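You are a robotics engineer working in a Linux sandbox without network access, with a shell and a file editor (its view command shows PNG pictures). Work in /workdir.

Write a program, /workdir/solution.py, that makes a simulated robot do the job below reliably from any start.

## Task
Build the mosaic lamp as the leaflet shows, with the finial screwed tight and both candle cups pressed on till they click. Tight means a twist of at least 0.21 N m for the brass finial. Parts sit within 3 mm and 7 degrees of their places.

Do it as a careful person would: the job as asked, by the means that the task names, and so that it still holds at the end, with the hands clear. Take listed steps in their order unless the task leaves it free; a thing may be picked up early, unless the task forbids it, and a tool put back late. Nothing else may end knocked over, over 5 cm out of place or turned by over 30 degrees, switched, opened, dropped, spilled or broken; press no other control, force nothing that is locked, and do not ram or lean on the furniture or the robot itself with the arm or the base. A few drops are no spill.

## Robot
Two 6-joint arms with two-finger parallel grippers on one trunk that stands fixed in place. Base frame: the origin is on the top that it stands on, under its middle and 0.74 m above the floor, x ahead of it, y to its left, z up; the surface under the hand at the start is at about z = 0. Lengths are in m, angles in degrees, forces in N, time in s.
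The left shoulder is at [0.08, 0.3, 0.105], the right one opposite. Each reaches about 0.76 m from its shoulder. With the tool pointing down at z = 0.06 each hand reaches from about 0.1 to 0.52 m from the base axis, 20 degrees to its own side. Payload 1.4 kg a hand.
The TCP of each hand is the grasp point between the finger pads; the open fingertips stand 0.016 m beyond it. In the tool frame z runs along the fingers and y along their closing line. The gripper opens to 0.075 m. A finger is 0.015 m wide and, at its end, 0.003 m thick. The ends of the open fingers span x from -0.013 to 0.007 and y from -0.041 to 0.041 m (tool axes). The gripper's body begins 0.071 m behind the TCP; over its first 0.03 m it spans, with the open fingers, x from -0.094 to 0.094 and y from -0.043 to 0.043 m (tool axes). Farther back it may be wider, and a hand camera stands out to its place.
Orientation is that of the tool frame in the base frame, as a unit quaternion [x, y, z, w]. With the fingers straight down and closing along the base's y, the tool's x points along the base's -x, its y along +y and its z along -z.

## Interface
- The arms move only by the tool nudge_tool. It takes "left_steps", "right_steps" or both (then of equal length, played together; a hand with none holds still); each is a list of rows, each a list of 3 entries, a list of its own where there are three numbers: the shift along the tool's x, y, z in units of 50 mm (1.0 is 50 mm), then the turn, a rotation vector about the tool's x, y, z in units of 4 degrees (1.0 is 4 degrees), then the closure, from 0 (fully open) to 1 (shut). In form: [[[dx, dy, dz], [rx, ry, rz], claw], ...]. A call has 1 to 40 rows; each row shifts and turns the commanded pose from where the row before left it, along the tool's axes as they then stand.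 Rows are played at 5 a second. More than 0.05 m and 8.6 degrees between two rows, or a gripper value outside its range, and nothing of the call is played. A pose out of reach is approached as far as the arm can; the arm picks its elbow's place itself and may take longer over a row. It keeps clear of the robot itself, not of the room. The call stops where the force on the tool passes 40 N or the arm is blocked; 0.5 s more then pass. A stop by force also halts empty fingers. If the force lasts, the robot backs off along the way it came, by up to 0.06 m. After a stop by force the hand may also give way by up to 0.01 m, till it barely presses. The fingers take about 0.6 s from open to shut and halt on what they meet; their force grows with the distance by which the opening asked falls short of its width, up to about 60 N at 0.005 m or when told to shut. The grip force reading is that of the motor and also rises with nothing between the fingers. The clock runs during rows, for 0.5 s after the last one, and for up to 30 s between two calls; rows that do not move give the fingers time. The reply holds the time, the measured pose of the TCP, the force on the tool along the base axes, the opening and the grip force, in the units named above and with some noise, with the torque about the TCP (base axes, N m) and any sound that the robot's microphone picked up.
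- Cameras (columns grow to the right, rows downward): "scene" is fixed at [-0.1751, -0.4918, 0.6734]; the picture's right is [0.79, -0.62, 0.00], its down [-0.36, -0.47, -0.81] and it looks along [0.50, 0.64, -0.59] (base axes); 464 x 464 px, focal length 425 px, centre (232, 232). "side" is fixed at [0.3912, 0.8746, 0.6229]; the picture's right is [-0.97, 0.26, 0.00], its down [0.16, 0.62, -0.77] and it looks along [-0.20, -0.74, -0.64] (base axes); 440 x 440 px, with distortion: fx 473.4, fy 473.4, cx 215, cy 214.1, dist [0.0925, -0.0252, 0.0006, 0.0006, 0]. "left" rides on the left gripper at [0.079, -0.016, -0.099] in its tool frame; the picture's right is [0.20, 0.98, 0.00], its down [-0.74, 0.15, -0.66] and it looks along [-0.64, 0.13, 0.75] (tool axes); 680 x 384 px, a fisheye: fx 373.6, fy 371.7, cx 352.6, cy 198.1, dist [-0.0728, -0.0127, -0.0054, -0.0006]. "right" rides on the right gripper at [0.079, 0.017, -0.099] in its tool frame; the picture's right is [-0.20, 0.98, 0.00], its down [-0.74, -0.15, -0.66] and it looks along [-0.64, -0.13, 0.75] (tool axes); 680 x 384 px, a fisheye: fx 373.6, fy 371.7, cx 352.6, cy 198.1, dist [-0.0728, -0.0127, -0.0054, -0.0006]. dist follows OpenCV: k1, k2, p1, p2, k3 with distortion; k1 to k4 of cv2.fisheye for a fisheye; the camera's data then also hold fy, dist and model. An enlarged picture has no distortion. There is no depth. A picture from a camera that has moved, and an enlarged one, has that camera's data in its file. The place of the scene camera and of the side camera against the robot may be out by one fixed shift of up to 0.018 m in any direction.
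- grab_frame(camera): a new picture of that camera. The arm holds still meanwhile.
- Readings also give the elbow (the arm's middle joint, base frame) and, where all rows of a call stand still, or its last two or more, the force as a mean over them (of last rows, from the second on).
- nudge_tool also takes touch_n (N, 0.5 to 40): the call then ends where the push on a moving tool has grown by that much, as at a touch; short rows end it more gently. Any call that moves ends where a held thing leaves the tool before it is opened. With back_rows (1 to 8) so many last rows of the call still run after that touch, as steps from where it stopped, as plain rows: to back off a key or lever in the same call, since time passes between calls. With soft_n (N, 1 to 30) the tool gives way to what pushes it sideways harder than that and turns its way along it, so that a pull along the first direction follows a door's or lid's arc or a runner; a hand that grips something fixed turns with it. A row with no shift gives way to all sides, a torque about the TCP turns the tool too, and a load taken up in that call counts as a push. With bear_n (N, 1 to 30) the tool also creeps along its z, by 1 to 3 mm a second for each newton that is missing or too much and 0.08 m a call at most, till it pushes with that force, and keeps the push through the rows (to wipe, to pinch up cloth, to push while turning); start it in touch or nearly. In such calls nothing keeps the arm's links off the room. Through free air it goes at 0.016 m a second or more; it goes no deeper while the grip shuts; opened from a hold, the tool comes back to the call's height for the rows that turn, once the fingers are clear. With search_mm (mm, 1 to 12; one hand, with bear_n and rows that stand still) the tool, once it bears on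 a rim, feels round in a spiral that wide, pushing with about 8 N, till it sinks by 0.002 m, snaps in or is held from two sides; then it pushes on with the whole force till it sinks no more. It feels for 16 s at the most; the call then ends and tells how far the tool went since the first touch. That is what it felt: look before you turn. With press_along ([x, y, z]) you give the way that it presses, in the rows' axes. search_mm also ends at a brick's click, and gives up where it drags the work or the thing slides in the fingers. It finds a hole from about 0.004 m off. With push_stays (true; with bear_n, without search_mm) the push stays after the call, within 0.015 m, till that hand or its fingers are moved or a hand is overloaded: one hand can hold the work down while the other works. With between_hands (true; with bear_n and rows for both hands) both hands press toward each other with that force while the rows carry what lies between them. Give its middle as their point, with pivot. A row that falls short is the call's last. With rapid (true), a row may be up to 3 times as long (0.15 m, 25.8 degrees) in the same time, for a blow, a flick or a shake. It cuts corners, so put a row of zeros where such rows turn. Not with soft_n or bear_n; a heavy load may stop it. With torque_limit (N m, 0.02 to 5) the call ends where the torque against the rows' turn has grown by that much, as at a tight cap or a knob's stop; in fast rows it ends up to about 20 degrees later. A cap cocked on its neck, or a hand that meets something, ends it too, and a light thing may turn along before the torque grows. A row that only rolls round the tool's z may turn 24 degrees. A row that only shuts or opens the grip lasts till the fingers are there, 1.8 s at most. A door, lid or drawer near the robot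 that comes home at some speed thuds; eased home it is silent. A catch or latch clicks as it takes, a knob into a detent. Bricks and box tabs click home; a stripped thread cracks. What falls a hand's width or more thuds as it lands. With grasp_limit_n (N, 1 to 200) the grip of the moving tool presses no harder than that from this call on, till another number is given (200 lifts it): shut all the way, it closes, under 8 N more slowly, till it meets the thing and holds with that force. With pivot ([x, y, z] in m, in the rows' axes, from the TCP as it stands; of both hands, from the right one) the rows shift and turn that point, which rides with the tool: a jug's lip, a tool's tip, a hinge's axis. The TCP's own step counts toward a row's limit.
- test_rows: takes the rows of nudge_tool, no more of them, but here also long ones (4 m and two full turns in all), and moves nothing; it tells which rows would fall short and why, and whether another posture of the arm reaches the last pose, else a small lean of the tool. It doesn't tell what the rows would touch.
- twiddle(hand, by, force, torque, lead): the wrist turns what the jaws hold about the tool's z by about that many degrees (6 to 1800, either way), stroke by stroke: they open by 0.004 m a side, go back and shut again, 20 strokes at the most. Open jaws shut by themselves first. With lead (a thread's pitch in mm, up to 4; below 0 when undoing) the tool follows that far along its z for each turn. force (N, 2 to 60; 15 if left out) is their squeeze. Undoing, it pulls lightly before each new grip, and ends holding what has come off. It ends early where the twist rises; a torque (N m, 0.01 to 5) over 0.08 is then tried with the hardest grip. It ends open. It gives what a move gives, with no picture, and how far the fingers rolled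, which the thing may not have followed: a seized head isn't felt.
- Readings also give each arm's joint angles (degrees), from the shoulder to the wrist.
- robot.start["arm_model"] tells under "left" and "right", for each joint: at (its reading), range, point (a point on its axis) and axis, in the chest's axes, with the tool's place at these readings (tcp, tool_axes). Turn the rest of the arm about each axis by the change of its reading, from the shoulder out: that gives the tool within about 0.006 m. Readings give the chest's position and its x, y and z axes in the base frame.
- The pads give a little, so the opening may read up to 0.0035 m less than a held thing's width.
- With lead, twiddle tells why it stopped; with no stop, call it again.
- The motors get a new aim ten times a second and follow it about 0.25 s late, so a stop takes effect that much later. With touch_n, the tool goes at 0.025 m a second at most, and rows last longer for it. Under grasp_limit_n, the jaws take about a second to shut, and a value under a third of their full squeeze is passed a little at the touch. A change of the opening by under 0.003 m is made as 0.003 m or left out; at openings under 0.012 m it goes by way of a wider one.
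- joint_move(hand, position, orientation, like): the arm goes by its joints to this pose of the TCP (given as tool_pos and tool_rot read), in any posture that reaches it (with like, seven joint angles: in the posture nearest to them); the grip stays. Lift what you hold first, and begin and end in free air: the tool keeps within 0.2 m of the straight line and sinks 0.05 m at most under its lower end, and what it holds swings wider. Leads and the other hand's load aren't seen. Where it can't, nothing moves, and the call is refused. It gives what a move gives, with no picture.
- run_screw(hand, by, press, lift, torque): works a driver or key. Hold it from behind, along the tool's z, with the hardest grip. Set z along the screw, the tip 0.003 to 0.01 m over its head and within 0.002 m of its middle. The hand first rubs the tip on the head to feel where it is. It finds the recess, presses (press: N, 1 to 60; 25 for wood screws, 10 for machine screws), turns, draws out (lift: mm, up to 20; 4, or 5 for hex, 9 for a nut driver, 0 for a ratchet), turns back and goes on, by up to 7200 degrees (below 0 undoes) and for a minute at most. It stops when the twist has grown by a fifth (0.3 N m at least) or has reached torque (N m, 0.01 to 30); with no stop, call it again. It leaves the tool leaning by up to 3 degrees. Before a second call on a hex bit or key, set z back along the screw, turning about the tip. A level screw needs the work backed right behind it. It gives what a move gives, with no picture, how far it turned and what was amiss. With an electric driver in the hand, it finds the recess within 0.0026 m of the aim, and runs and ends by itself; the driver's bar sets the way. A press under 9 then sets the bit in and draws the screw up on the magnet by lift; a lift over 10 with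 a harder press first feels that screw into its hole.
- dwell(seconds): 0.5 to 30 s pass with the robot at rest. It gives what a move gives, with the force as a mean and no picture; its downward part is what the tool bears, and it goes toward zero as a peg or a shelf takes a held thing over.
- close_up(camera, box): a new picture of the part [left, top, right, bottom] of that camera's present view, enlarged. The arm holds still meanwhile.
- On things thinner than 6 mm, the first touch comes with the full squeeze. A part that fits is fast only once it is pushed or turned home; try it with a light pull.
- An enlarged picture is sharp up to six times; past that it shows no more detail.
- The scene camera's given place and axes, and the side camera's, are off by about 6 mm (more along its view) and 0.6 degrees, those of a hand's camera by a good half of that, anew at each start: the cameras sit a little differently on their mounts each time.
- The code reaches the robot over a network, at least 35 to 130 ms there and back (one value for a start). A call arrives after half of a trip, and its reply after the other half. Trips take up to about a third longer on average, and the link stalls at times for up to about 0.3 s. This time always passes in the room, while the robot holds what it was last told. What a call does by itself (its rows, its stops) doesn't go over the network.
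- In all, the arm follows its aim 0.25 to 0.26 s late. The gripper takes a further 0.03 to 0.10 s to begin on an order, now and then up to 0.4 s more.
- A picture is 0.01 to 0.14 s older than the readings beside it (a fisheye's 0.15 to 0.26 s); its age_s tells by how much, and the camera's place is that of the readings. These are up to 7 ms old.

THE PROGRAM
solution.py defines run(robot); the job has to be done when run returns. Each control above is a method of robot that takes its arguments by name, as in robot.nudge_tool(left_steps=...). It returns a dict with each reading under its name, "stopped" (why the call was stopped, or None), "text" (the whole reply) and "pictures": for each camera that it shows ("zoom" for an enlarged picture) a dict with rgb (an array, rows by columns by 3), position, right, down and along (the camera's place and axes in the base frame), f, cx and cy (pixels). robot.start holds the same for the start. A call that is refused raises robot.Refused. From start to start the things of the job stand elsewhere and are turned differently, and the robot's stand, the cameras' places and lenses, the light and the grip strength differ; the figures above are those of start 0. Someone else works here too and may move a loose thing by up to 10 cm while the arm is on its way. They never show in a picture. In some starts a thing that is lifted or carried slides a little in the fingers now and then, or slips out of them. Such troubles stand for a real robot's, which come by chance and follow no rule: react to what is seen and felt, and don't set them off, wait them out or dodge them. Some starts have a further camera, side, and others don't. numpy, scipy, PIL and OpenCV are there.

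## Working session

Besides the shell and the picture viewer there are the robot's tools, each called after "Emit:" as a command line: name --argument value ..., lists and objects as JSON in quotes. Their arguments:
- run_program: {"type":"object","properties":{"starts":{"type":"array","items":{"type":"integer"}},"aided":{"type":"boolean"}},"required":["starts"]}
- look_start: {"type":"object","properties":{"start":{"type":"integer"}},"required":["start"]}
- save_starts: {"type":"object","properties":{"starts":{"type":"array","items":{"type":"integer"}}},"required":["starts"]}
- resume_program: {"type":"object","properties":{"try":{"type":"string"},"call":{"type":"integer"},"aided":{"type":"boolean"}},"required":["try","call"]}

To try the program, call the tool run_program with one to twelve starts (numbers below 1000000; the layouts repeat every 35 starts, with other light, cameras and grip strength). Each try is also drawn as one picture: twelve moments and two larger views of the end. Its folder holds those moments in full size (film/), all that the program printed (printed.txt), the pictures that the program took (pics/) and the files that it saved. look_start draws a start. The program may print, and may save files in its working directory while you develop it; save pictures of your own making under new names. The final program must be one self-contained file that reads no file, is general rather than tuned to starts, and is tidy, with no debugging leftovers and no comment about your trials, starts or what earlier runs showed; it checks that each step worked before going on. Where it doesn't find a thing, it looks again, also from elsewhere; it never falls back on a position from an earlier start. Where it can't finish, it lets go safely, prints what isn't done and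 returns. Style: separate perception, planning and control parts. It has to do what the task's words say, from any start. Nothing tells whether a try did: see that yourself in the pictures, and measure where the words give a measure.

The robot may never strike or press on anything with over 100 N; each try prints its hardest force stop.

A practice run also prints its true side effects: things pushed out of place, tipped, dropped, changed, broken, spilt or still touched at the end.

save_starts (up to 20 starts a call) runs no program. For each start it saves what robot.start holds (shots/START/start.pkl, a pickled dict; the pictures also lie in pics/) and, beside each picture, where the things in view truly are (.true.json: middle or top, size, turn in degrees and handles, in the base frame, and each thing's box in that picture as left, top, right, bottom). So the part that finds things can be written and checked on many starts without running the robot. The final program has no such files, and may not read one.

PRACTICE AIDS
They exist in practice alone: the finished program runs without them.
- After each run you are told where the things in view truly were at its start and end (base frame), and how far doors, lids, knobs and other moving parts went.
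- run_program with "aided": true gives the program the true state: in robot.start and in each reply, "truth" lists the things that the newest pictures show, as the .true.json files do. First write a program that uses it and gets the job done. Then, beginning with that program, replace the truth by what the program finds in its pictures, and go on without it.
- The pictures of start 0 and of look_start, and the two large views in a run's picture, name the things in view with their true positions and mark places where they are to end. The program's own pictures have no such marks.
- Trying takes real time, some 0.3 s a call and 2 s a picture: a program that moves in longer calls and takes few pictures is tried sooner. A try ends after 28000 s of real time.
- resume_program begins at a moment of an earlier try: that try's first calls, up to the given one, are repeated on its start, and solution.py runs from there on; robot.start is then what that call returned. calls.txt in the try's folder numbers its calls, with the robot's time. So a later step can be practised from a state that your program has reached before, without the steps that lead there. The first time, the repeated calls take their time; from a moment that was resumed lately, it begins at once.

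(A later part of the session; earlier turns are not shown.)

```bash
cd /workdir && cat src/60_control* src/65_skills*
```

```text
# ======================================================================================
# Control: one arm
# ======================================================================================

class Trouble(Exception):
    """Something did not go as planned."""


class Arm:
    """Moves one arm by true poses.  `pose` is that of the held part, or else of the tool."""
    FRICTION_LAG = np.array([0.15, 0.2, 0.2, 0.12, 0.22, 0.2]) * DEG
    STIFFNESS = np.array([80.0, 80, 80, 10, 10, 10])

    def __init__(self, robot, hand, estimate, reply):
        self.robot, self.hand, self.estimate = robot, hand, estimate
        self.lens = Picture(robot.start["pictures"][hand])
        self.heard = ""
        self.note(reply)
        self.command, self.aim = tool_pose(hand, self.joints), self.joints
        self.trim, self.trend = np.zeros(6), np.zeros(6)
        self.closure = 0.0
        self.part, self.grip = None, np.eye(4)
        self.view, self.frame, self.has_moved = None, None, True

    def call(self, control, **arguments):
        try:
            return getattr(self.robot, control)(**arguments)
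        except self.robot.Refused as refusal:
            raise Trouble(f"the robot refused a call: {refusal}") from refusal

    def note(self, reply):
        """Takes in a reply's readings; the tool's pose refines the coarser joint angles."""
        read = {key[len(self.hand) + 1:]: value for key, value in reply.items()
                if key.startswith(self.hand + "_")}
        signs = [-1, 1, 1, 1, 1, 1] if self.hand == "left" else [1, 1, 1, 1, -1, -1]
        joints = (np.delete(read["joint angles"], 2) - [0, 0, 90, 90, 90, 0]) * signs * DEG
        tool = pose(read["tool_pos"], Rotation.from_quat(read["tool_rot"]).as_matrix())
        weights = np.array([5, 5, 5, 0.7, 0.7, 0.7])
        self.joints = joints + np.linalg.lstsq(
            np.vstack([weights[:, None] * jacobian(self.hand, joints), np.eye(6)]),
            np.r_[weights * difference(tool, tool_pose(self.hand, joints)), np.zeros(6)])[0]
        self.opening = read["opening"]
        self.force, self.moment = np.array(read["contact_force"]), np.array(read["moment"])
        self.heard += reply["text"]

    @property
    def tool(self):
        return self.estimate.tool(self.hand, self.joints, self.view)

    @property
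    def pose(self):
        return self.tool @ self.grip

    def reaches(self, goal):
        joints = self.estimate.joints(self.hand, goal @ inverse(self.grip), self.view)
        return joint_room(joints) > -1.5 * DEG

    def joints_at(self, goal):
        if not self.reaches(goal):
            raise Trouble(f"a pose is out of the {self.hand} arm's reach")
        return self.estimate.joints(self.hand, goal @ inverse(self.grip), self.view)

    def rows_through(self, commands):
        """The argument that takes the commanded pose through these poses, a row for each."""
        steps = [difference(inverse(a) @ b, np.eye(4))
                 for a, b in zip([self.command] + commands, commands)]
        return {self.hand + "_steps": [
            [(step[:3] / 0.05).tolist(), (step[3:] / (4 * DEG)).tolist(), self.closure]
            for step in steps]}

    def clears_body(self, tool, height):
        """Whether the hand can come down to a pose from this height above it and keep clear
        of the robot's own body, with a little to spare."""
        inward = (ARM_BASE[self.hand] - tool[:3, 3]) * [1, 1, 0]
        if length(inward) > 0.24:
            return True
        down = [self.estimate.joints(self.hand, moved(tool, 6 * MM * unit(inward) + UP * lift))
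                for lift in np.linspace(height, -2 * MM, 4)]
        path = [*np.linspace(self.aim, down[0], 5)[1:-1], *down]
        reply = self.call("test_rows", **self.rows_through([tool_pose(self.hand, q) for q in path]))
        return "body" not in reply["text"]

    def play(self, path, pushes=None, **options):
        """Sends a row for each set of joint angles, allowing for friction and for the push
        (force and torque at `pose`) that each row is to exert.  Tells whether all rows ran."""
        commands, self.has_moved = [], True
        for joints, push in zip(path, np.zeros((len(path), 6)) if pushes is None else pushes):
            self.trend = np.clip(self.trend + (joints - self.aim) / (0.2 * DEG), -1, 1)
            self.aim = joints
            reach = lever(tool_pose(self.hand, joints)[:3, :3] @ self.grip[:3, 3])
            strain = push @ reach @ jacobian(self.hand, joints) / self.STIFFNESS
            joints = joints + self.trim + self.FRICTION_LAG * self.trend + strain
            commands.append(tool_pose(self.hand, np.clip(joints, JOINT_LOW, JOINT_HIGH)))
        for first in range(0, len(commands), 40):
            poses = commands[first:first + 40]
            reply = self.call("nudge_tool", **self.rows_through(poses), **options)
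            self.note(reply)
            self.command = poses[-1]
            dev_move(self, reply)  #DEV
            if reply["stopped"] or "out of reach" in reply["text"]:
                self.command, self.aim = tool_pose(self.hand, self.joints), self.joints
                if self.part and "left the tool" in reply["text"]:
                    self.part.last_place = self.pose[:3, 3]
                    self.part, self.grip = None, np.eye(4)
                    raise Trouble("the part slipped out of the fingers")
                return False
        return True

    def follow(self, waypoints, stride):
        """Goes through joint waypoints by up to `stride` a row, starting and ending gently."""
        dense = np.vstack([np.linspace(a, b, 20) for a, b in zip([self.aim] + waypoints, waypoints)])
        tools = [tool_pose(self.hand, joints) for joints in dense]
        steps = np.array([difference(a, b) for a, b in zip(tools, tools[:1] + tools)])
        rows = np.cumsum(np.maximum(np.linalg.norm(steps[:, :3], axis=1) / stride,
                                    np.linalg.norm(steps[:, 3:], axis=1) / (7.3 * DEG)))
        paces = np.r_[0.4, np.ones(max(int(np.ceil(rows[-1] - 1.1)), 0)), 0.5, 0.2]
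        marks = np.cumsum(paces) / paces.sum() * rows[-1]
        if not self.play(np.array([np.interp(marks, rows, angles) for angles in dense.T]).T):
            raise Trouble(f"the {self.hand} arm was stopped on its way")

    def glide(self, goal, stride=0.012):
        """Goes straight to a pose."""
        start = self.estimate.tool(self.hand, self.aim, self.view) @ self.grip
        way = difference(goal, start)
        self.follow([self.joints_at(moved(start, share * way[:3], share * way[3:]))
                     for share in np.linspace(0.1, 1, 10)], stride)

    def rise(self, height):
        """Goes straight up, by this height or as far as the arm can."""
        for lift in np.arange(height, 0, -5 * MM):
            goal = moved(self.pose, UP * lift)
            if self.reaches(goal):
                return self.glide(goal)

    def sink(self, goal, steps):
        """Comes down to a pose in free air by small steps, making up what the soft joints lack."""
        for height in np.arange(steps)[::-1] * 3 * MM:
            self.glide(moved(goal, UP * height))
            self.trim = np.clip(self.trim + 0.5 * (self.aim - self.joints), -2 * DEG, 2 * DEG)

    def rest(self):
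        """Waits till the arm stands still."""
        for _ in range(4):
            before = self.joints
            self.play([self.aim])
            if abs(self.joints - before).max() < 0.12 * DEG:
                break

    def open(self, opening):
        self.closure = 1 - opening / OPEN
        self.play([self.aim] * 2)

    def release(self):
        opening, self.part, self.grip = clear_opening(self.part.kind), None, np.eye(4)
        self.open(opening)

    def shut(self, force):
        self.closure = 1.0
        self.play([self.aim] * 3, grasp_limit_n=force)

    def sees(self, points):
        """Whether the points are near the camera and in its view."""
        seen = apply(inverse(self.tool @ self.estimate.mount(self.hand)), points)
        return self.lens.shows(seen).mean() > 0.7 and length(seen.mean(0)) < 0.3

    def look(self, points=None):
        """Takes a picture; given points in the room, an enlarged one of them where that helps."""
        if self.has_moved:
            self.rest()
            self.frame = None
            self.view, self.has_moved = self.estimate.new_view(self.hand, self.joints), False
        box = None if points is None else self.lens.box_round(
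            apply(inverse(self.estimate.camera(self.view)), points))
        if box:
            data = self.call("close_up", camera=self.hand, box=box)["pictures"]["zoom"]
        else:
            self.frame = self.frame or self.call("grab_frame", camera=self.hand)
            data = self.frame["pictures"][self.hand]
        tool = inverse(self.estimate.mount(self.hand))
        shapes = [(gripper_shape(self.opening), tool)]
        if self.part:
            shapes.append((self.part.shape, tool @ self.grip))
        return Look(Picture(data), self.view, shapes)


# ======================================================================================
# Control: joining a held part to the lamp
# ======================================================================================

SEATED = 1.2 * MM
LOOSE_HEIGHT = {"finial": 9 * MM, "cup": 6.8 * MM}    # over its seat, when just set on
THREAD_LENGTH, THREAD_PITCH = 7.6 * MM, 1.25 * MM
TIGHTENING_TWIST = 1.45 * 0.21                        # N m: what is asked, with a margin


def height_over(arm, target):
    return arm.pose[2, 3] - target[2, 3]


def under_part(arm, target):
    """The target, shifted to right under the held part."""
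    return moved(target, (arm.pose - target)[:3, 3] * [1, 1, 0])


def lower(arm, target):
    """Lowers the held part till it is at the target or meets something; gives its height."""
    stroke, aim = 9 * MM, np.inf
    while SEATED < height_over(arm, target) < aim + 3.5 * MM:
        aim = max(height_over(arm, target) - stroke, -2.5 * MM)
        arm.glide(moved(target, UP * aim), stroke / 3)
        stroke = 14 * MM
    dev_say("lowered", difference(arm.pose, target) * DEV_UNITS, arm.force)  #DEV
    return height_over(arm, target)


def draw_off(arm, height):
    """Lifts the held part by light pulls; tells whether it came along all the way."""
    start = arm.pose
    while (risen := height_over(arm, start)) < height - 3 * MM:
        arm.glide(moved(start, UP * (risen + 7 * MM)), 3 * MM)
        dev_say("drawn", difference(arm.pose, start) * DEV_UNITS, arm.force)  #DEV
        if height_over(arm, start) < risen + 3 * MM:
            arm.glide(moved(start, UP * risen))
            return False
    return True


def trial_offsets(is_round):
    """Shifts and turns by which to try a part that catches, the smallest first."""
    for radius, count in ((0, 1), (1.6 * MM, 6), (3.2 * MM, 9)):
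        for i in range(count):
            angle = 2 * np.pi * i / count
            for twist in [0] if is_round else (0, 6, -6) if count == 1 else [(0, 5, -5)[i % 3]]:
                yield radius * np.array([np.cos(angle), np.sin(angle), 0]), UP * twist * DEG


def slide_on(arm, target):
    """Slides the held part down to the target.  Where it catches, it is lifted a little
    and set down again, each time somewhat aside."""
    height = lower(arm, target)
    for trial, offset in enumerate(trial_offsets(not arm.part.shape.turn_period)):
        if height < SEATED * min(1 + trial / 4, 2):
            return
        aside = moved(target, *offset)
        arm.glide(moved(aside, UP * (height + 4 * MM)), 3 * MM)
        arm.glide(moved(aside, UP * max(height - 5 * MM, -2.5 * MM)), 3 * MM)
        dev_say("pecked", offset[0][:2] / MM, difference(arm.pose, target) * DEV_UNITS, arm.force)  #DEV
        if height_over(arm, target) < height - 2 * MM:
            lower(arm, aside)
        height = height_over(arm, target)
    if height > 2 * SEATED:
        raise Trouble(f"the {arm.part.kind} does not go down")


def press_home(arm, target):
    """Presses a cup that sits on its peg harder and harder, till it clicks."""
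    def press(forces):
        joints = arm.joints_at(moved(target, UP * height_over(arm, target)))
        arm.play([joints] * len(forces), np.outer(forces, (0, 0, -1, 0, 0, 0)))
        dev_say("press", forces[-1], difference(arm.pose, target) * DEV_UNITS, arm.force, dev_truth("cup", target))  #DEV
        return "snap" in arm.heard or "click" in arm.heard

    target = under_part(arm, target)
    for force in range(6, 28, 3):
        if press([force - 2, force - 1, force]):
            break
        if force >= 15 and height_over(arm, target) > LOOSE_HEIGHT["cup"]:
            break
    if not press(np.linspace(force, 0, 5)[1:]):
        raise Trouble("the cup did not click")


class Screwing:
    """Screws down the held finial, which sits on its thread, by strokes between two yaws."""

    def __init__(self, arm, target, yaws):
        self.arm, self.target = arm, under_part(arm, target)
        self.last_yaw, self.first_yaw = yaws
        self.yaw, self.height = 0.0, height_over(arm, target)

    def turn(self, yaw, step=7 * DEG, push=0.0, **options):
        """Turns the hand about the stem; tells whether it got all the way."""
        yaws = np.linspace(self.yaw, yaw, 2 + int(abs(yaw - self.yaw) / step))[1:]
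        poses = [moved(self.target, UP * self.height, UP * angle) for angle in yaws]
        arrived = self.arm.play([self.arm.joints_at(at) for at in poses],
                                np.tile((0, 0, -push, 0, 0, 0), (len(poses), 1)), **options)
        middle = (self.yaw + yaw) / 2
        self.yaw = yaw if arrived else middle + wrap(self.yaw_as_read() - middle)
        return arrived

    def yaw_as_read(self):
        return yaw_of(inverse(self.target) @ self.arm.pose)

    def relax(self):
        """Takes the strain off the finial."""
        self.turn(self.yaw + wrap(self.yaw_as_read() - self.yaw))

    def swing_back(self, yaw):
        self.arm.open(HOLDS["finial"].width * MM + 0.01)
        self.turn(yaw)

    def run_down(self):
        """Turns the finial with a light grip till it meets its seat."""
        stroke = (self.first_yaw - self.last_yaw) / (2 * np.pi)
        self.turn(self.first_yaw, push=1)
        for _ in range(int((THREAD_LENGTH / THREAD_PITCH + 3) / stroke)):
            self.arm.shut(HOLDS["finial"].force)
            is_free = self.turn(self.last_yaw, push=2, torque_limit=0.12)
            dev_say("turned", is_free, self.height / MM, difference(self.arm.pose, self.target)[:3] / MM, self.arm.moment[2], self.arm.opening, dev_truth("finial", self.target))  #DEV
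            if height_over(self.arm, self.target) > LOOSE_HEIGHT["finial"] + SEATED:
                raise Trouble("the finial does not take its thread")
            sunk = THREAD_PITCH * (self.first_yaw - self.yaw) / (2 * np.pi)
            self.height = max(min(self.height, THREAD_LENGTH) - sunk, 0)
            if not is_free and (self.height < 1.5 * MM or sunk < 0.1 * MM):
                return
            self.swing_back(self.first_yaw)
        raise Trouble("the finial does not come to its seat")

    def twists(self, count):
        """Turns on by small steps, and gives the twist that is read after each."""
        for _ in range(count):
            self.turn(self.yaw - 3 * DEG, 1.1 * DEG, push=2 * (self.arm.closure == 1))
            dev_say("twist", self.arm.moment[2], wrap(self.yaw_as_read() - self.yaw) / DEG, self.arm.opening, dev_truth("finial", self.target)[3:], dev_truth("bracket", self.target)[3:], dev_truth("foot", self.target))  #DEV
            yield self.arm.moment[2]

    def tighten(self):
        """Draws the finial tight with a hard grip, allowing for the wrist's own friction."""
        steps = min(int((self.first_yaw - self.last_yaw) / (3 * DEG)), 26)
        for force in (48, 60, 60):
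            self.swing_back((self.first_yaw + self.last_yaw + 3 * DEG * steps) / 2)
            friction, twists = np.mean(list(self.twists(6))[1:]), []
            self.arm.shut(force)
            for twist in self.twists(steps - 6):
                twists.append(twist - friction)
                if sum(twists[-3:]) / 3 > TIGHTENING_TWIST:
                    return self.relax()
            self.relax()
        raise Trouble("the finial does not draw tight")
```

```bash
cd /workdir && cat src/80_job*
```

```text
# ======================================================================================
# The job
# ======================================================================================

ATTEMPTS = 8


class Job:
    def __init__(self, robot):
        self.scene = Scene(KINDS)
        reply = robot.dwell(seconds=1.0)
        self.arms = {hand: Arm(robot, hand, self.scene.estimate, reply) for hand in HANDS}
        self.arm = self.arms["left"]      # the arm at work; the other one keeps out of its way
        self.tried = []                   # the tool poses of all grasps so far

    # ---- getting about ----

    def go(self, hand, joints):
        """Brings an arm to a posture over whatever is in the way, the other arm parked."""
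        for other in self.arms.values():
            if other.hand != hand:
                self.park(other)
        self.arm = self.arms[hand]
        self.travel(self.arm, joints)

    def travel(self, arm, joints):
        load = apply(arm.grip, arm.part.shape.hull) if arm.part else None
        arm.view, arm.trim = None, arm.trim / 2
        arm.follow(Room(self.scene).route(arm.hand, arm.aim, joints, Body(arm.opening, load)),
                   0.025 if arm.part else 0.04)

    def park(self, arm):
        if abs(arm.aim - posture(arm.hand, PARKED)).max() > 3 * DEG:
            self.travel(arm, posture(arm.hand, PARKED))

    def hover(self, hand, tool, height=0.0):
        joints = self.scene.estimate.joints(hand, moved(tool, UP * height))
        if joint_room(joints) < -DEG:
            raise Trouble(f"a pose is out of the {hand} arm's reach")
        self.go(hand, joints)

    # ---- finding the parts ----

    def scan(self, parts, height):
        """Looks for parts from where the arm is, checking each find in a close-up."""
        scene, look = self.scene, self.arm.look()
        scene.calibrate(look)
        missing = set()
        for part in sorted(parts, key=lambda part: -part.shape.radius):
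            if part.kind in missing or not scene.is_wanted(look, part):
                continue
            if not any(scene.confirm(self.arm.look(apply(at, part.shape.hull)), part, at, height)
                       for at in scene.candidates(look, part)[:2]):
                missing.add(part.kind)
        return look

    def survey(self):
        """Looks the table over with both hands, finding the parts and calibrating the arms."""
        scene, looks = self.scene, []
        for hand in HANDS:
            for number, degrees in enumerate(SURVEY):
                self.go(hand, posture(hand, degrees))
                if number < 3:
                    scene.calibrate_fingers(self.arm.look(), self.arm.opening)
                looks.append(self.scan(scene.parts, 0.5 * MM))
        for look in looks:
            scene.calibrate(look)
        for part in scene.known():
            if sum(part in look.sighted for look in looks) < 2:
                part.mark = part.home = None
        scene.work_area = [scene.place(part)[:3, 3] for part in scene.known()]
        dev_scene(self)  #DEV
        for part in scene.parts:
            if not part.mark:
                self.search(part)

    def search(self, part):
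        """Looks for a part from where the arm is, and then from all over."""
        outlooks = plan_search(Room(self.scene), self.arm.hand, part.last_place)
        for outlook in chain([None], outlooks):
            if outlook:
                self.go(*outlook)
            part.mark = None
            self.scan([part], 3 * MM)
            if part.mark and self.is_real(part):
                self.scene.work_area.append(self.scene.place(part)[:3, 3])
                dev_say("found", part.kind, self.scene.place(part)[:3, 3] / MM)  #DEV
                return
        part.mark = None
        raise Trouble(f"the {part.kind} is nowhere to be seen")

    def is_real(self, part):
        """Checks from elsewhere that a find beyond the other parts is not a mere drawing."""
        room, at = Room(self.scene), self.scene.place(part)
        if room.contains(at[:3, 3]):
            return True
        for hand, tool in islice(plan_views(room, at[:3, 3], WIDE_VIEW), 2):
            self.hover(hand, tool)
            if self.scene.follow(self.arm.look(apply(at, part.shape.hull)), part, 2 * MM):
                return True
        return False

    def close_ups(self, points):
        """Gives close-ups of points: from where the arm is if it sees them, then from elsewhere."""
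        if self.arm.sees(points):
            yield self.arm.look(points)
        for hand, tool in islice(plan_views(Room(self.scene), points.mean(0), CLOSE_VIEW), 3):
            self.hover(hand, tool)
            self.scene.calibrate(self.arm.look())
            yield self.arm.look(points)

    def find_lamp(self):
        """Finds the foot anew, and with it all that is built on it."""
        scene = self.scene
        before = scene.foot.mark and scene.place(scene.foot)
        self.search(scene.foot)
        for part in scene.known():
            if part.built_in and part is not scene.foot:
                shift = (scene.place(scene.foot) - before)[:3, 3] * [1, 1, 0]
                scene.assume(part, moved(scene.place(part), shift), 2 * MM, MM, 0.5 * DEG)

    def measure_stem(self):
        """Finds how the square stem is turned, as the mean of what several looks show."""
        shoulder = self.scene.place(self.scene.foot) @ pose(UP * SHOULDER_HEIGHT)
        scores, yaws = np.transpose([self.scene.measure_stem(look) for look
                                     in self.close_ups(apply(shoulder, SHOULDER.solids[0].hull))])
        if scores.max() < GOOD_SCORE:
            raise Trouble("the square stem is not to be made out")
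        self.scene.stem_yaw = np.angle(scores ** 8 @ np.exp(4j * yaws)) / 4

    def target(self, step):
        """The upright pose in which a step's part is to rest."""
        base = self.scene.place(self.scene.parts[step.base])
        return pose(apply(base, np.array([step.x, 0, step.entry]) * MM) - UP * step.rise,
                    UP * (self.scene.stem_yaw + 90 * DEG))

    # ---- taking a part ----

    def take(self, part, hand, tool, height):
        """Grasps a part with the tool at this pose, after a last look from a height above."""
        scene, expected = self.scene, self.scene.place(part)
        self.tried.append(tool)
        self.hover(hand, tool, height)
        arm = self.arm
        if not scene.follow(arm.look(apply(expected, part.shape.hull)), part, 4 * MM):
            part.mark = None
            raise Trouble(f"the {part.kind} is not where it was")
        shift, turn = difference(scene.place(part), expected).reshape(2, 3)
        tool = moved(tool, shift, UP * turn[2])
        arm.open(clear_opening(part.kind))
        arm.sink(moved(tool, UP * 4 * MM), 2)
        arm.glide(tool, 3 * MM)
        if height_over(arm, tool) > 4 * MM:
            scene.obstacles.append(beside_fingertips(tool, arm.opening))
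            raise Trouble(f"the fingers met something beside the {part.kind}")
        arm.shut(HOLDS[part.kind].force)
        grip, part.mark = inverse(arm.tool) @ scene.place(part), None
        dev_say("shut", arm.opening, difference(arm.tool, tool) * DEV_UNITS)  #DEV
        if abs(arm.opening - HOLDS[part.kind].width * MM + 2 * MM) > 5 * MM:
            raise Trouble(f"the fingers did not close on the {part.kind}")
        grip[1, 3] = 0
        arm.part, arm.grip = part, grip

    def choose(self, part, tilts, source, lift, target, rise):
        """The best plan (see plan_transfers) that the robot can follow, if possible with a
        grasp unlike those tried before; None if there is none."""
        def was_tried(plan):
            return any(length(difference(plan.pick, tool) / ([0.015] * 3 + [15 * DEG] * 3)) < 1
                       for tool in self.tried)

        plans = plan_transfers(Room(self.scene, part), part.kind, tilts, source, lift, target, rise)
        return next((plan for plan in sorted(plans, key=was_tried)
                     if self.arms[plan.hand].clears_body(plan.pick, lift)), None)

    def take_anyhow(self, part, tilts, height):
        """Grasps a part in the easiest way, with no regard to where it goes."""
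        at = self.scene.place(part)
        plan = self.choose(part, tilts, at, height, at, height)
        if plan is None:
            raise Trouble(f"no hand can reach the {part.kind}")
        dev_say("anyhow", part.kind, *plan.dbg)  #DEV
        self.take(part, plan.hand, plan.pick, height)

    def plan(self, step, source):
        part = self.scene.parts[step.part]
        return self.choose(part, tilts_for(part.kind), source, PICK_HOVER, self.target(step), step.hover)

    def set_aside(self, step):
        """Sets the held part down where a part has stood, and from where it can be built in."""
        scene, arm, part = self.scene, self.arm, self.arm.part
        spots = plan_setting_down(Room(scene), arm.hand, part.kind, arm.grip, scene.free_spots(part))
        if not spots:
            raise Trouble(f"there is no room to set the {part.kind} down")
        spot = next((spot for spot in spots if self.plan(step, spot)), spots[0])
        dev_say("aside", spot[:3, 3] / MM)  #DEV
        self.hover(arm.hand, spot @ inverse(arm.grip), SET_HOVER)
        arm.sink(moved(spot, UP * 0.012), 2)
        lower(arm, moved(spot, -UP * 2 * MM))
        scene.assume(part, under_part(arm, spot), 2 * MM, MM, 0.3 * DEG)
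        self.let_go(PICK_HOVER)

    def fetch(self, step):
        """Brings a step's part from the table to above its place, by way of a new grip if need be."""
        scene, part = self.scene, self.scene.parts[step.part]
        plan = self.plan(step, scene.place(part))
        if plan is None:
            self.take_anyhow(part, TILTS, PICK_HOVER)
            self.arm.rise(PICK_HOVER)
            self.set_aside(step)
            plan = self.plan(step, scene.place(part))
        if plan is None:
            raise Trouble(f"no hand can bring the {part.kind} to its place")
        dev_say("plan", part.kind, *plan.dbg)  #DEV
        self.take(part, plan.hand, plan.pick, PICK_HOVER)
        self.arm.rise(PICK_HOVER)
        self.hover(plan.hand, plan.place, step.hover)

    # ---- putting it in its place ----

    def line_up(self, step):
        """Looks at the held part above its base, to learn just where the two are."""
        scene, arm, part = self.scene, self.arm, self.arm.part
        base = scene.parts[step.base]
        before = self.target(step)  #DEV
        if base.kind == "bracket":
            seat = self.target(next(other for other in STEPS if other.part == step.base))
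            scene.assume(base, pose(seat[:3, 3], UP * yaw_of(scene.place(base))),
                         0.5 * MM, 0.4 * MM, 0.2 * DEG)
        overview = arm.look()
        scene.calibrate(overview)
        look = arm.look(np.vstack([apply(at, part.shape.solids[0].hull)
                                   for at in (arm.pose, self.target(step))]))
        grip = scene.measure_grip(look, part, arm.grip)
        if grip is None:
            raise Trouble(f"the {part.kind} does not sit in the fingers as it should")
        dev_say("grip", difference(grip, arm.grip) * DEV_UNITS, "opening", arm.opening)  #DEV
        arm.grip = grip
        scene.follow(look, base, MM)
        dev_say("base", base in look.sighted, [p.kind for p in overview.sighted if p.built_in], (self.target(step) - before)[:3, 3] / MM, "from foot", (self.target(step) - scene.place(scene.foot))[:3, 3] / MM)  #DEV
        if not any(seen.built_in for seen in overview.sighted | look.sighted):
            raise Trouble("the lamp is not where it was")

    def seat(self, step):
        """The step's target, turned as nearly like the held part as its shape allows."""
        target, held = self.target(step), self.arm.pose
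        period = self.arm.part.shape.turn_period
        turn = wrap(yaw_of(target) - yaw_of(held), period) if period else 0
        return pose(target[:3, 3], UP * (yaw_of(held) + turn))

    def join(self, step):
        """Brings the held part home, from above its place or from part of the way."""
        arm, kind = self.arm, self.arm.part.kind
        if height_over(arm, self.target(step)) > step.rise + 5 * MM:
            self.line_up(step)
            arm.sink(moved(self.seat(step), UP * (step.rise + 3 * MM)), 4)
            dev_say("above", difference(arm.pose, moved(self.seat(step), UP * (step.rise + 3 * MM))) * DEV_UNITS)  #DEV
        seat, arm.heard = self.seat(step), ""
        slide_on(arm, moved(seat, UP * LOOSE_HEIGHT.get(kind, 0)))
        if kind == "cup":
            press_home(arm, seat)
        elif kind == "finial":
            screwing = Screwing(arm, seat, turning_range(
                Room(self.scene), arm.hand, seat, arm.grip, step.rise, clear_opening(kind)))
            screwing.run_down()
            screwing.tighten()

    def let_go(self, rise):
        """Opens the fingers and draws the hand straight up."""
        if self.arm.part:
            self.arm.release()
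        self.arm.rise(rise)
        self.arm.open(OPEN)

    def find_on_lamp(self, step, height=0.0, sigma=4 * MM):
        """Looks for a step's part about this high over its seat; a second look follows
        where the first one leaves a doubt.  Tells whether it rests in its place."""
        scene, part = self.scene, self.scene.parts[step.part]
        guess, sightings = moved(self.target(step), UP * height), 0
        scene.assume(part, guess, 1.2 * MM, sigma, 3 * DEG)
        for look in self.close_ups(apply(guess, part.shape.hull)):
            sightings += scene.follow(look, part, 2 * MM)
            scene.calibrate(look)
            dev_say("placed", sightings, difference(scene.place(part), self.target(step)) * DEV_UNITS, dev_truth(part.kind, guess))  #DEV
            if sightings == 2 or sightings and self.is_seated(step):
                break
        if not sightings:
            part.mark = None
        return self.is_seated(step)

    def is_seated(self, step):
        part = self.scene.parts[step.part]
        if not part.mark:
            return False
        at = inverse(self.target(step)) @ self.scene.place(part)
        return length(at[:2, 3]) < 4 * MM and abs(at[2, 3]) < 2.8 * MM and tilt_of(at) < 4.5 * DEG

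    def leave(self, step):
        """Lets go of the part on the lamp; tells whether it rests in its place."""
        height = height_over(self.arm, self.target(step))
        self.let_go(step.hover - height)
        if height > 2 * SEATED:
            return self.find_on_lamp(step, height)
        return self.find_on_lamp(step, sigma=MM)

    def true_up(self, step):
        """Turns the bracket to the middle of its play on the square stem."""
        part = self.scene.parts[step.part]
        for _ in range(2):
            skew = wrap(yaw_of(self.scene.place(part)) - yaw_of(self.target(step)), np.pi)
            if abs(skew) > 1.3 * DEG:
                self.take_anyhow(part, TILTS, step.hover)
                self.arm.glide(under_part(self.arm, self.seat(step)))
                if not self.leave(step):
                    raise Trouble(f"the {part.kind} did not stay in its place")

    # ---- a step as a whole ----

    def build(self, step):
        """One attempt at a step, from wherever its part is now."""
        scene, part = self.scene, self.scene.parts[step.part]
        if not scene.foot.mark:
            self.find_lamp()
        if not self.arm.part:
            if self.is_seated(step) and part.kind != "finial":
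                return
            if part.kind == "bracket":
                self.measure_stem()
            if not part.mark:
                self.search(part)
            if part in scene.on_table():
                self.fetch(step)
            else:
                height = max(step.hover - (scene.place(part) - self.target(step))[2, 3], SET_HOVER)
                self.take_anyhow(part, tilts_for(part.kind), height)
                draw_off(self.arm, height)
        self.join(step)
        if not self.leave(step):
            raise Trouble(f"the {part.kind} does not rest in its place")
        if part.kind == "bracket":
            self.true_up(step)

    def recover(self, step, afresh):
        """Gets clear after a failed attempt.  With afresh, a held part goes back on the table."""
        arm, part = self.arm, self.scene.parts[step.part]
        offset = (arm.pose - self.target(step))[:3, 3] if self.scene.foot.mark else np.ones(3)
        is_over_lamp = length(offset[:2]) < 0.03
        if not arm.part:
            if arm.closure:
                arm.open(clear_opening(part.kind))
                self.let_go(step.hover + HOLDS[part.kind].pinch * MM - offset[2]
                            if is_over_lamp else PICK_HOVER)
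            if (is_over_lamp or afresh) and self.scene.foot.mark and not part.mark:
                self.find_on_lamp(step)
        elif is_over_lamp and not draw_off(arm, step.hover - offset[2]):
            self.leave(step)
        elif afresh or not is_over_lamp:
            self.set_aside(step)
            self.find_lamp()

    def carry_out(self, step):
        for attempt in range(ATTEMPTS):
            try:
                if attempt:
                    self.recover(step, afresh=attempt % 2 == 0)
                self.build(step)
                self.scene.parts[step.part].built_in = True
                return
            except Trouble as trouble:
                print(f"Attempt {attempt + 1} at the {KINDS[step.part]} failed: {trouble}.")
                dev_say("TROUBLE", trouble, dev_truth(KINDS[step.part], self.arm.tool))  #DEV
        self.recover(step, afresh=True)
        raise Trouble(f"the {KINDS[step.part]} cannot be built in")

    def withdraw(self):
        """Brings the hands clear; what is still held is first set down where it is."""
        if self.arm.part:
            lower(self.arm, moved(self.arm.pose, -UP * self.arm.pose[2, 3]))
            self.let_go(PICK_HOVER)
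        for arm in self.arms.values():
            self.park(arm)


def run(robot):
    job = Job(robot)
    try:
        job.survey()
        for step in STEPS:
            dev_checkpoint(job, step)  #DEV
            job.carry_out(step)
        print("The lamp is built.")
    except Trouble as trouble:
        missing = ", ".join(part.kind for part in job.scene.parts if not part.built_in)
        print(f"Stopped, as {trouble}.  Not built in: {missing}.")
    try:
        job.withdraw()
    except Trouble as trouble:
        print(f"The hands are not parked, as {trouble}.")
```

```bash
cd /workdir && cat src/20_shapes* src/21_parts* src/30_vision*
```

```text
# ======================================================================================
# Geometry: solids and the edges that they show
# ======================================================================================

class Lathe:
    """A solid of revolution about z.

    The profile lists (radius, height) in mm, from the bottom outward, upward and inward.
    A third number marks a corner that shows as an edge, and says how round it is, in mm.
    """
    CELL, BORDER = 0.1 * MM, 6 * MM

    def __init__(self, profile, x=0.0, blur=0.1):
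        self.origin = np.array([x * MM, 0, 0])
        self.corners = np.array([corner[:2] for corner in profile]) * MM
        self.blur = blur * MM
        self.radius, self.top = self.corners.max(0)
        self.bottom = self.corners[:, 1].min()
        circle = np.linspace(0, 2 * np.pi, 16, endpoint=False)
        self.hull = self.origin + np.array([(r * np.cos(angle), r * np.sin(angle), z)
                                            for r, z in self.corners for angle in circle])
        sides = np.roll(self.corners, -1, 0) - self.corners
        normals = unit(sides[:, ::-1] * [1, -1])
        rings, walls = [], []
        for i, (r, z) in enumerate(self.corners):
            sharp = len(profile[i]) > 2
            for angle in np.linspace(0, 2 * np.pi, int(2 * np.pi * r / MM), endpoint=False):
                rings.append([r, z, angle, *normals[i - 1], *normals[i], sharp,
                              profile[i][2] * MM if sharp else self.blur])
                rings[-1].append(i)  #DEV
            count = round(length(sides[i]) / MM) if normals[i, 0] > 0.05 else 0
            for share in (np.arange(count) + 0.5) / max(count, 1):
                walls.append([*(self.corners[i] + share * sides[i]), *normals[i]])
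                walls[-1].append(i + share)  #DEV
        self.rings, self.walls = np.array(rings).T, np.array(walls).T
        self.tags, self.rings, self.walls = (self.rings[-1], self.walls[-1]), self.rings[:-1], self.walls[:-1]  #DEV
        size = (self.corners.max(0) - [0, self.bottom] + 2 * self.BORDER) / self.CELL
        solid = np.zeros(size[::-1].astype(int), np.uint8)
        outline = (self.corners - [0, self.bottom] + self.BORDER) / self.CELL
        outline[self.corners[:, 0] == 0, 0] = 0
        cv2.fillPoly(solid, [outline.round().astype(np.int32)], 1)
        self.depths = self.CELL * (cv2.distanceTransform(1 - solid, cv2.DIST_L2, 5)
                                   - cv2.distanceTransform(solid, cv2.DIST_L2, 5))

    def distance(self, points):
        """Distance from the surface, below 0 inside; it levels off at BORDER."""
        x, y, z = np.moveaxis(points - self.origin, -1, 0)
        rows, columns = self.depths.shape
        row = np.clip((z - self.bottom + self.BORDER) / self.CELL + 0.5, 0, rows - 1)
        column = np.clip((np.hypot(x, y) + self.BORDER) / self.CELL + 0.5, 0, columns - 1)
        return self.depths[row.astype(int), column.astype(int)]

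    def edges(self, eye):
        """Rows of point, direction and blur along the edges and the outline seen from eye."""
        x, y, height = eye - self.origin
        away, bearing = max(np.hypot(x, y), 1e-6), np.arctan2(y, x)
        r, z, angle, r1, z1, r2, z2, sharp, blur = self.rings
        out, up = away * np.cos(angle - bearing) - r, height - z
        before, after = r1 * out + z1 * up > 0, r2 * out + z2 * up > 0
        cos, sin = np.cos(angle), np.sin(angle)
        found = [np.c_[r * cos, r * sin, z, -sin, cos, 0 * r, blur]
                 [np.where(sharp > 0, before | after, before != after)]]
        tags = [self.tags[0][np.where(sharp > 0, before | after, before != after)]]  #DEV
        r, z, nr, nz = self.walls
        grazing = (nr * r - nz * (height - z)) / (nr * away)
        for side in (-1, 1):
            angle = bearing + side * np.arccos(np.clip(grazing, -1, 1))
            cos, sin = np.cos(angle), np.sin(angle)
            found.append(np.c_[r * cos, r * sin, z, -nz * cos, -nz * sin, nr,
                               0 * r + self.blur][abs(grazing) < 1])
            tags.append(self.tags[1][abs(grazing) < 1])  #DEV
        found = np.vstack(found)
        found[:, :3] += self.origin
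        found = np.c_[found, np.concatenate(tags) + 100 * self.number]  #DEV
        return found

    def hides(self, points, eye, margin):
        """Which points the solid, grown by margin, hides from the eye."""
        centre = self.origin + UP * (self.top + self.bottom) / 2
        extent = np.hypot(self.radius, (self.top - self.bottom) / 2) + abs(margin)
        rays = unit(eye - points)
        middle = ((centre - points) * rays).sum(1)
        miss = np.linalg.norm(points + rays * middle[:, None] - centre, axis=1)
        half = np.sqrt(np.maximum(extent ** 2 - miss ** 2, 0))
        near = np.maximum(middle - half, 3 * abs(margin))
        far = np.minimum(middle + half, np.linalg.norm(eye - points, axis=1))
        hit = far > near
        steps = near[hit, None] + np.outer((far - near)[hit], np.linspace(0, 1, 48) ** 1.5)
        hit[hit] = (self.distance(points[hit, None] + rays[hit, None] * steps[..., None])
                    < margin).any(1)
        return hit


class Block:
    """A convex solid, given by its corners in mm, and the lines on it that show as edges."""

    def __init__(self, corners, lines=(), spacing=1.0):
        self.hull = np.array(corners, float) * MM
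        self.planes = np.unique(ConvexHull(self.hull).equations.round(7), axis=0)
        self.lines = np.reshape(
            [np.r_[(start + share * (end - start)) * MM, unit(end - start), 0.1 * MM]
             for start, end in np.array(lines, float)
             for share in np.linspace(0.1, 0.9, round(length(end - start) / spacing))], (-1, 7))
        self.lines = np.c_[self.lines, -np.ones(len(self.lines))]  #DEV

    def edges(self, eye):
        return self.lines

    def hides(self, points, eye, margin):
        """Which points the solid, grown by margin, hides from the eye."""
        outside = points @ self.planes[:, :3].T + self.planes[:, 3] - margin
        leaving = (eye - points) @ self.planes[:, :3].T + 1e-15
        enter = np.where(leaving < 0, -outside / leaving, 0).max(1, initial=0)
        return enter < np.where(leaving > 0, -outside / leaving, 1).min(1, initial=1)


class Shape:
    """Solids that move as one.  It looks alike after each turn_period; 0 means round."""

    def __init__(self, *solids, turn_period=0.0):
        self.solids, self.turn_period = solids, turn_period
        self.hull = np.vstack([solid.hull for solid in solids])
        self.height = self.hull[:, 2].max()
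        self.radius = np.hypot(*self.hull[:, :2].T).max()
        self.middle = UP * self.height / 2
        for k, solid in enumerate(solids): solid.number = k  #DEV

    def edges(self, eye, most):
        found = thinned(np.vstack([solid.edges(eye) for solid in self.solids]), most)
        return found[~self.hides(found[:, :3], eye, -0.25 * MM)]

    def hides(self, points, eye, margin):
        return np.any([solid.hides(points, eye, margin) for solid in self.solids], axis=0)


def thinned(rows, most):
    return rows[np.linspace(0, len(rows) - 1, min(len(rows), most)).astype(int)]


# ======================================================================================
# Geometry: the lamp's parts and the gripper (sizes in mm)
# ======================================================================================

def bead(radius, height, bore, chamfer):
    limit = np.arcsin(height / 2 / radius)
    ball = [(radius * np.cos(a), height / 2 + radius * np.sin(a))
            for a in np.linspace(-limit, limit, 15)]
    return Shape(Lathe([(bore, chamfer, 0.05), (bore + chamfer, 0, 0.05), (*ball[0], 0.05),
                        *ball[1:-1], (*ball[-1], 0.05), (bore + chamfer, height, 0.05),
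                        (bore, height - chamfer, 0.05)]))


def square_bar(side, bottom, top, rounding=0.0):
    """A square bar that shows its upright edges and those of its top."""
    low, high, lid = ([(x * half, y * half, z) for x, y in ((1, 1), (-1, 1), (-1, -1), (1, -1))]
                      for half, z in ((side / 2 - rounding, bottom), (side / 2 - rounding, top),
                                      (side / 2, top)))
    return Block(low + high, [*zip(low, high), *zip(lid, lid[1:] + lid[:1])], spacing=0.4)


PEG_X = 80
PAD = [(0, 0), (13, 0), (13, 12, 0.05), (3.7, 12, 0.2), (3.7, 20, 0.1), (2.4, 21.5, 0.05), (0, 21.5)]
SHAPES = {
    "foot": Shape(
        Lathe([(0, 0.4), (62, 0.4), (62, 7.8, 0.05), (56, 11, 0.1), (51.8, 17), (42, 22.8),
               (33, 25, 0.1), (32, 29, 0.05), (0, 29)], blur=0.3),
        Block(list(product((-4.5, 4.5), (-4.5, 4.5), (29, 121)))),
        Lathe([(0, 121), (3.8, 121), (3.8, 157), (2.8, 159, 0.05), (0, 159)], blur=0.2)),
    "bell": Shape(Lathe([(6.35, 0), (28, 0), (28, 9, 0.05), (24.5, 13.2), (20.4, 20.8), (14.8, 27.4),
                         (13, 32, 0.05), (7.85, 32, 0.05), (6.35, 30.5, 0.05)], blur=0.15)),
    "blue bead": bead(21, 34, 6.35, 1.5),
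    "collar": Shape(Lathe([(6.35, 1.5, 0.05), (7.85, 0, 0.05), (14, 0), (17, 2, 0.05), (17, 10, 0.05),
                           (14, 12), (7.85, 12, 0.05), (6.35, 10.5, 0.05)], blur=0.15)),
    "bracket": Shape(
        Lathe([(0, 0), (13, 0), (13.5, 3), (13.5, 13), (13, 16, 0.05), (0, 16)], blur=0.3),
        Lathe(PAD, -PEG_X, blur=0.2), Lathe(PAD, PEG_X, blur=0.2),
        square_bar(8.7, 15.9, 16), turn_period=180 * DEG),
    "red bead": bead(15.5, 24, 4.5, 1.2),
    "finial": Shape(Lathe([(0, 0), (10.9, 0), (14.1, 5.4), (14.1, 16.8, 0.4), (4.7, 26.6, 0.1),
                           (5.9, 30.6, 0.05), (0, 39.3)], blur=0.3)),
    "cup": Shape(Lathe([(0, 0), (10.6, 0), (10.6, 12), (27.1, 14.7), (28, 27, 0.05), (25.65, 26.9, 0.05),
                        (24.8, 19.9, 0.15), (18.6, 19.95, 0.05), (18.6, 16), (0, 16)], blur=0.2)),
    "candle": Shape(Lathe([(0, 0.3), (18, 0.3), (18, 30.45, 0.05), (17.2, 32, 0.2), (0, 32)]),
                    Lathe([(0, 31.5), (0.6, 31.5), (0.6, 38.5), (0, 38.5)], blur=0.05)),
    "shade": Shape(Lathe([(0, 0), (22.4, 0), (23, 8), (27.1, 20), (29, 34), (27.9, 48),
                          (24.4, 61), (22.3, 62), (22.3, 70, 0.05), (19.6, 70, 0.05), (19.6, 1),
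                          (0, 1)], blur=0.4)),
}
SHOULDER = Shape(square_bar(7.95, -9, 0, rounding=0.14),
                 Block([(3.7 * np.cos(a), 3.7 * np.sin(a), z)
                        for a in np.arange(0, 360, 20) * DEG for z in (0.3, 38)]))
SHOULDER_HEIGHT = 121 * MM      # where the foot's square stem ends and its thread begins

OPEN = 0.075
PAD_MIDDLE = UP * 8 * MM
CAMERA_MOUNT = {"left": pose((0.079, -0.0164, -0.0995), (-0.5999, -0.4874, 1.3041)),
                "right": pose((0.079, 0.0164, -0.0995), (-0.5142, -0.6328, 1.6901))}


def gripper_shape(opening):
    """The fingers and the plate behind them as a hand's camera sees them, in the tool's frame."""
    solids = [Block(list(product((-90, 9), (-70, 70), (-61, -85))))]
    for side in (-1, 1):
        tip, nail, heel, waist, shoulder, web, root, base, back = [1, side, 1] * (np.array([
            (6.1, 0, 15.2), (7, 2.5, 15.4), (-6.7, 0, 14.7), (7.3, 7.2, -12.3), (7.3, 22.7, -49.2),
            (-52.3, 1.9, -41.1), (7.3, 2.4, -64), (7.3, 23, -64), (-71, 2.4, -64)])
            + [0, opening / 2 / MM, 0])
        solids.append(Block([tip, nail, heel, waist, root, back],
                            [(nail, waist), (tip, heel), (heel, web), (tip, nail)]))
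        solids.append(Block([waist, shoulder, base, root, back], [(waist, shoulder)]))
    return Shape(*solids, turn_period=360 * DEG)


# ======================================================================================
# Perception: fitting shapes to pictures
# ======================================================================================

class Picture:
    """One picture of a hand camera, plain (fisheye) or enlarged, with its lens."""

    def __init__(self, data):
        self.rgb = np.asarray(data["rgb"], np.uint8)
        self.focal = np.array([data["f"], data.get("fy", data["f"])], float)
        self.centre = np.array([data["cx"], data["cy"]], float) - 0.8
        self.size = np.array(self.rgb.shape[1::-1])
        self.angles = np.linspace(0, 1.3, 400)
        if data.get("model") == "fisheye":
            self.radii = self.angles * np.polyval([*data["dist"][::-1], 1], self.angles ** 2)
        else:
            self.radii = np.tan(self.angles)
        self.read_pose = pose(data["position"], Rotation.from_matrix(np.c_[data["right"], data["down"], data["along"]]).as_matrix())  #DEV
        self.gradients = {}

    def project(self, points):
        """Pixels of points given in the camera's frame."""
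        across = np.maximum(np.hypot(points[..., 0], points[..., 1]), 1e-12)
        radius = np.interp(np.arctan2(across, points[..., 2]), self.angles, self.radii)
        return self.centre + self.focal * points[..., :2] * (radius / across)[..., None]

    def rays(self, pixels):
        flat = (pixels - self.centre) / self.focal
        angle = np.interp(np.linalg.norm(flat, axis=-1), self.radii, self.angles)[..., None]
        return np.concatenate([unit(flat) * np.sin(angle), np.cos(angle)], -1)

    def shows(self, points, border=4):
        pixels = self.project(points)
        inside = (pixels > border) & (pixels < self.size - 1 - border)
        return inside.all(-1) & (unit(points)[..., 2] > 0.6)

    def box_round(self, points):
        """A square round those of the points that are in view; None if it takes up the view."""
        pixels = self.project(points[self.shows(points, -10)])
        side = max(np.ptp(pixels, axis=0).max() + 40, 140) if len(pixels) else np.inf
        if side > self.size.min():
            return None
        corner = np.clip((pixels.min(0) + pixels.max(0) - side) / 2, 0, self.size - side)
        return [int(value) for value in (*corner, *(corner.astype(int) + side))]

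    def edge_strength(self, pixels, normals, blur):
        """How much more the colour changes across than along each given edge, per pixel."""
        if blur not in self.gradients:
            smooth = cv2.GaussianBlur(np.sqrt(self.rgb + np.float32(20)), (0, 0), blur)
            dx, dy = (cv2.Scharr(smooth, -1, *order, scale=blur / 32) for order in ((1, 0), (0, 1)))
            self.gradients[blur] = np.dstack([(dx * dx - dy * dy).sum(2), (2 * dx * dy).sum(2)])
        tensor = cv2.remap(self.gradients[blur], pixels.astype(np.float32), None, cv2.INTER_CUBIC)
        x, y = normals[..., 0], normals[..., 1]
        return np.sqrt(np.maximum(tensor[..., 0] * (x * x - y * y) + tensor[..., 1] * 2 * x * y, 0))


@dataclass
class Fit:
    """A shape's pose in a camera's frame, as one picture shows it."""
    pose: np.ndarray
    root: np.ndarray      # root @ difference(other pose, pose) + rest is the misfit in sigmas
    rest: np.ndarray
    score: float          # the share of the edges in view that were found
    seen: float           # the share of the edges that nothing else hides

    def blend(self, guess, spread):
        """The likeliest pose, given a guess and its covariance too, and by how many sigmas
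        the fit differs from that guess."""
        misfit = self.root @ difference(guess, self.pose) + self.rest
        weighed = np.linalg.solve(np.eye(6) + self.root @ spread @ self.root.T, misfit)
        return (moved(guess, *(-spread @ self.root.T @ weighed).reshape(2, 3)),
                np.sqrt(misfit @ weighed))


class Outline:
    """The edges that a shape shows at a pose in a picture; screens are (thing, pose)."""

    def __init__(self, picture, shape, at, screens, most=300):
        edges = shape.edges(inverse(at)[:3, 3], 2 * most)
        points = apply(at, edges[:, :3])
        free = picture.shows(points)
        for screen, where in screens:
            back = inverse(where)
            free[free] = ~screen.hides(apply(back, points[free]), back[:3, 3], 0.8 * MM)
        self.picture, self.seen = picture, free.mean()
        self.edges = thinned(edges[free], most)

    def at(self, frame):
        """Pixels, normals, their change with the pose, and pixels per metre of the edges."""
        points = apply(frame, self.edges[:, :3])
        pixels = self.picture.project(points)
        slopes = (self.picture.project(points[:, None] + 1e-5 * np.eye(3)) - pixels[:, None]) / 1e-5
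        along = np.einsum("ni,nij->nj", self.edges[:, 3:6] @ frame[:3, :3].T, slopes)
        normals = unit(along[:, ::-1] * [1, -1])
        by_shift = np.einsum("nij,nj->ni", slopes, normals)
        change = np.c_[by_shift, np.cross(points - frame[:3, 3], by_shift)]
        return pixels, normals, change, np.linalg.norm(by_shift, axis=1)


def slide_to_edges(outline, at, reach):
    """The pose slid across the line of sight, by up to reach, to where edges match best."""
    picture = outline.picture
    pixels, normals, _, scale = outline.at(at)
    pick = slice(None, None, max(1, len(pixels) // 120))
    span = reach * np.median(scale)
    blur = 1.0 if span < 24 else 2.0 if span < 60 else 3.0
    steps = np.arange(-np.ceil(span / blur), np.ceil(span / blur) + 1) * blur
    shifts = np.array([s for s in product(steps, steps) if np.hypot(*s) <= span + blur])
    strength = picture.edge_strength(pixels[pick, None] + shifts, normals[pick, None], blur)
    match = (strength / (strength + 0.6)).mean(0)
    best = shifts[np.argmax(match * (1 - 0.15 * (shifts ** 2).sum(1) / (span + blur) ** 2))]
    middle = apply(at, outline.edges[:, :3].mean(0))
    return moved(at, picture.rays(picture.project(middle) + best) * length(middle) - middle)


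def nearest_edges(picture, pixels, normals, window, blur):
    """For each model edge the way, in pixels along its normal, to an edge, and its strength."""
    steps = np.linspace(-1.5, 1.5, 25) * window[:, None]
    strength = picture.edge_strength(pixels[:, None] + steps[..., None] * normals[:, None],
                                     normals[:, None], blur)
    left, middle, right = strength[:, :-2], strength[:, 1:-1], strength[:, 2:]
    appeal = np.sqrt(middle) * np.exp(-0.5 * (steps[:, 1:-1] / window[:, None]) ** 2)
    appeal *= (middle >= left) & (middle > right)
    best = np.arange(len(pixels)), appeal.argmax(1)
    bend = np.maximum(2 * middle[best] - left[best] - right[best], 1e-6)
    way = steps[:, 1:-1][best] + np.clip((right[best] - left[best]) / bend, -1, 1) * window / 16
    return way, middle[best] * (appeal[best] > 0)


def model_error(at, pixels, scale, blur):
    """The covariance of a fit's errors that do not average out over its edges."""
    size = length(pixels.std(0))
    along = at[:3, 3] * (0.002 + (0.2 + 0.5 * blur.mean()) / size)
    across = 0.05 * MM + 0.15 / np.median(scale)
    return block_diag(np.outer(along, along) + across ** 2 * np.eye(3),
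                      (0.2 * DEG + 0.4 / size) ** 2 * np.eye(3))


def fit_shape(picture, shape, guess, spread, screens=(), reach=0.0):
    """Fits a shape to a picture, from a guessed pose in the camera's frame.

    spread is the guess's covariance (6 x 6) and reach how far to look across the line of
    sight first.  Gives None if too little of the shape is in view.
    """
    at, prior = guess, np.linalg.inv(spread)
    outline = Outline(picture, shape, at, screens)
    if reach and len(outline.edges) >= 20:
        at = slide_to_edges(outline, at, reach)
    for window, renew in ((1.0, reach > 0), (0.8, False), (0.5, True), (0.3, False), (0.2, True),
                          (0.15, False), (0.15, False)):
        if renew:
            outline = Outline(picture, shape, at, screens)
        if len(outline.edges) < 20:
            return None
        pixels, normals, change, scale = outline.at(at)
        blur = outline.edges[:, 6] * scale
        way, strength = nearest_edges(picture, pixels, normals,
                                      1 + window * (1 + MM * scale) + blur, 0.7 if window < 0.6 else 1.0)
        sigma = np.hypot(0.3 + 0.3 * window * (1 + MM * scale), blur)
        clear = strength ** 2 / (strength ** 2 + 0.2 ** 2)
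        step, off = np.zeros(6), difference(at, guess)
        for _ in range(4):
            agree = 1 / (1 + ((way - change @ step) / (1.5 * sigma)) ** 2) ** 2
            rows = change * (0.1 * clear * agree / sigma ** 2)[:, None]
            knowledge = rows.T @ change
            step = np.linalg.solve(knowledge + prior, rows.T @ way - prior @ off)
        at = moved(at, step[:3], step[3:])
    root = np.linalg.cholesky(knowledge + np.diag([1, 1, 1, 0.01, 0.01, 0.01])).T
    rest = np.linalg.solve(root.T, knowledge @ step - rows.T @ way)
    doubt = np.linalg.inv(np.linalg.cholesky(
        np.eye(6) + root @ model_error(at, pixels, scale, blur) @ root.T))
    fit = Fit(at, doubt @ root, doubt @ rest, float((clear * np.sqrt(agree)).mean()), outline.seen)
    fit.dbg = (outline, pixels, normals, way, strength, agree * clear, change, step)  #DEV
    return fit


def best_of(fits):
    return max(filter(None, fits), key=lambda fit: fit.score, default=None)
```

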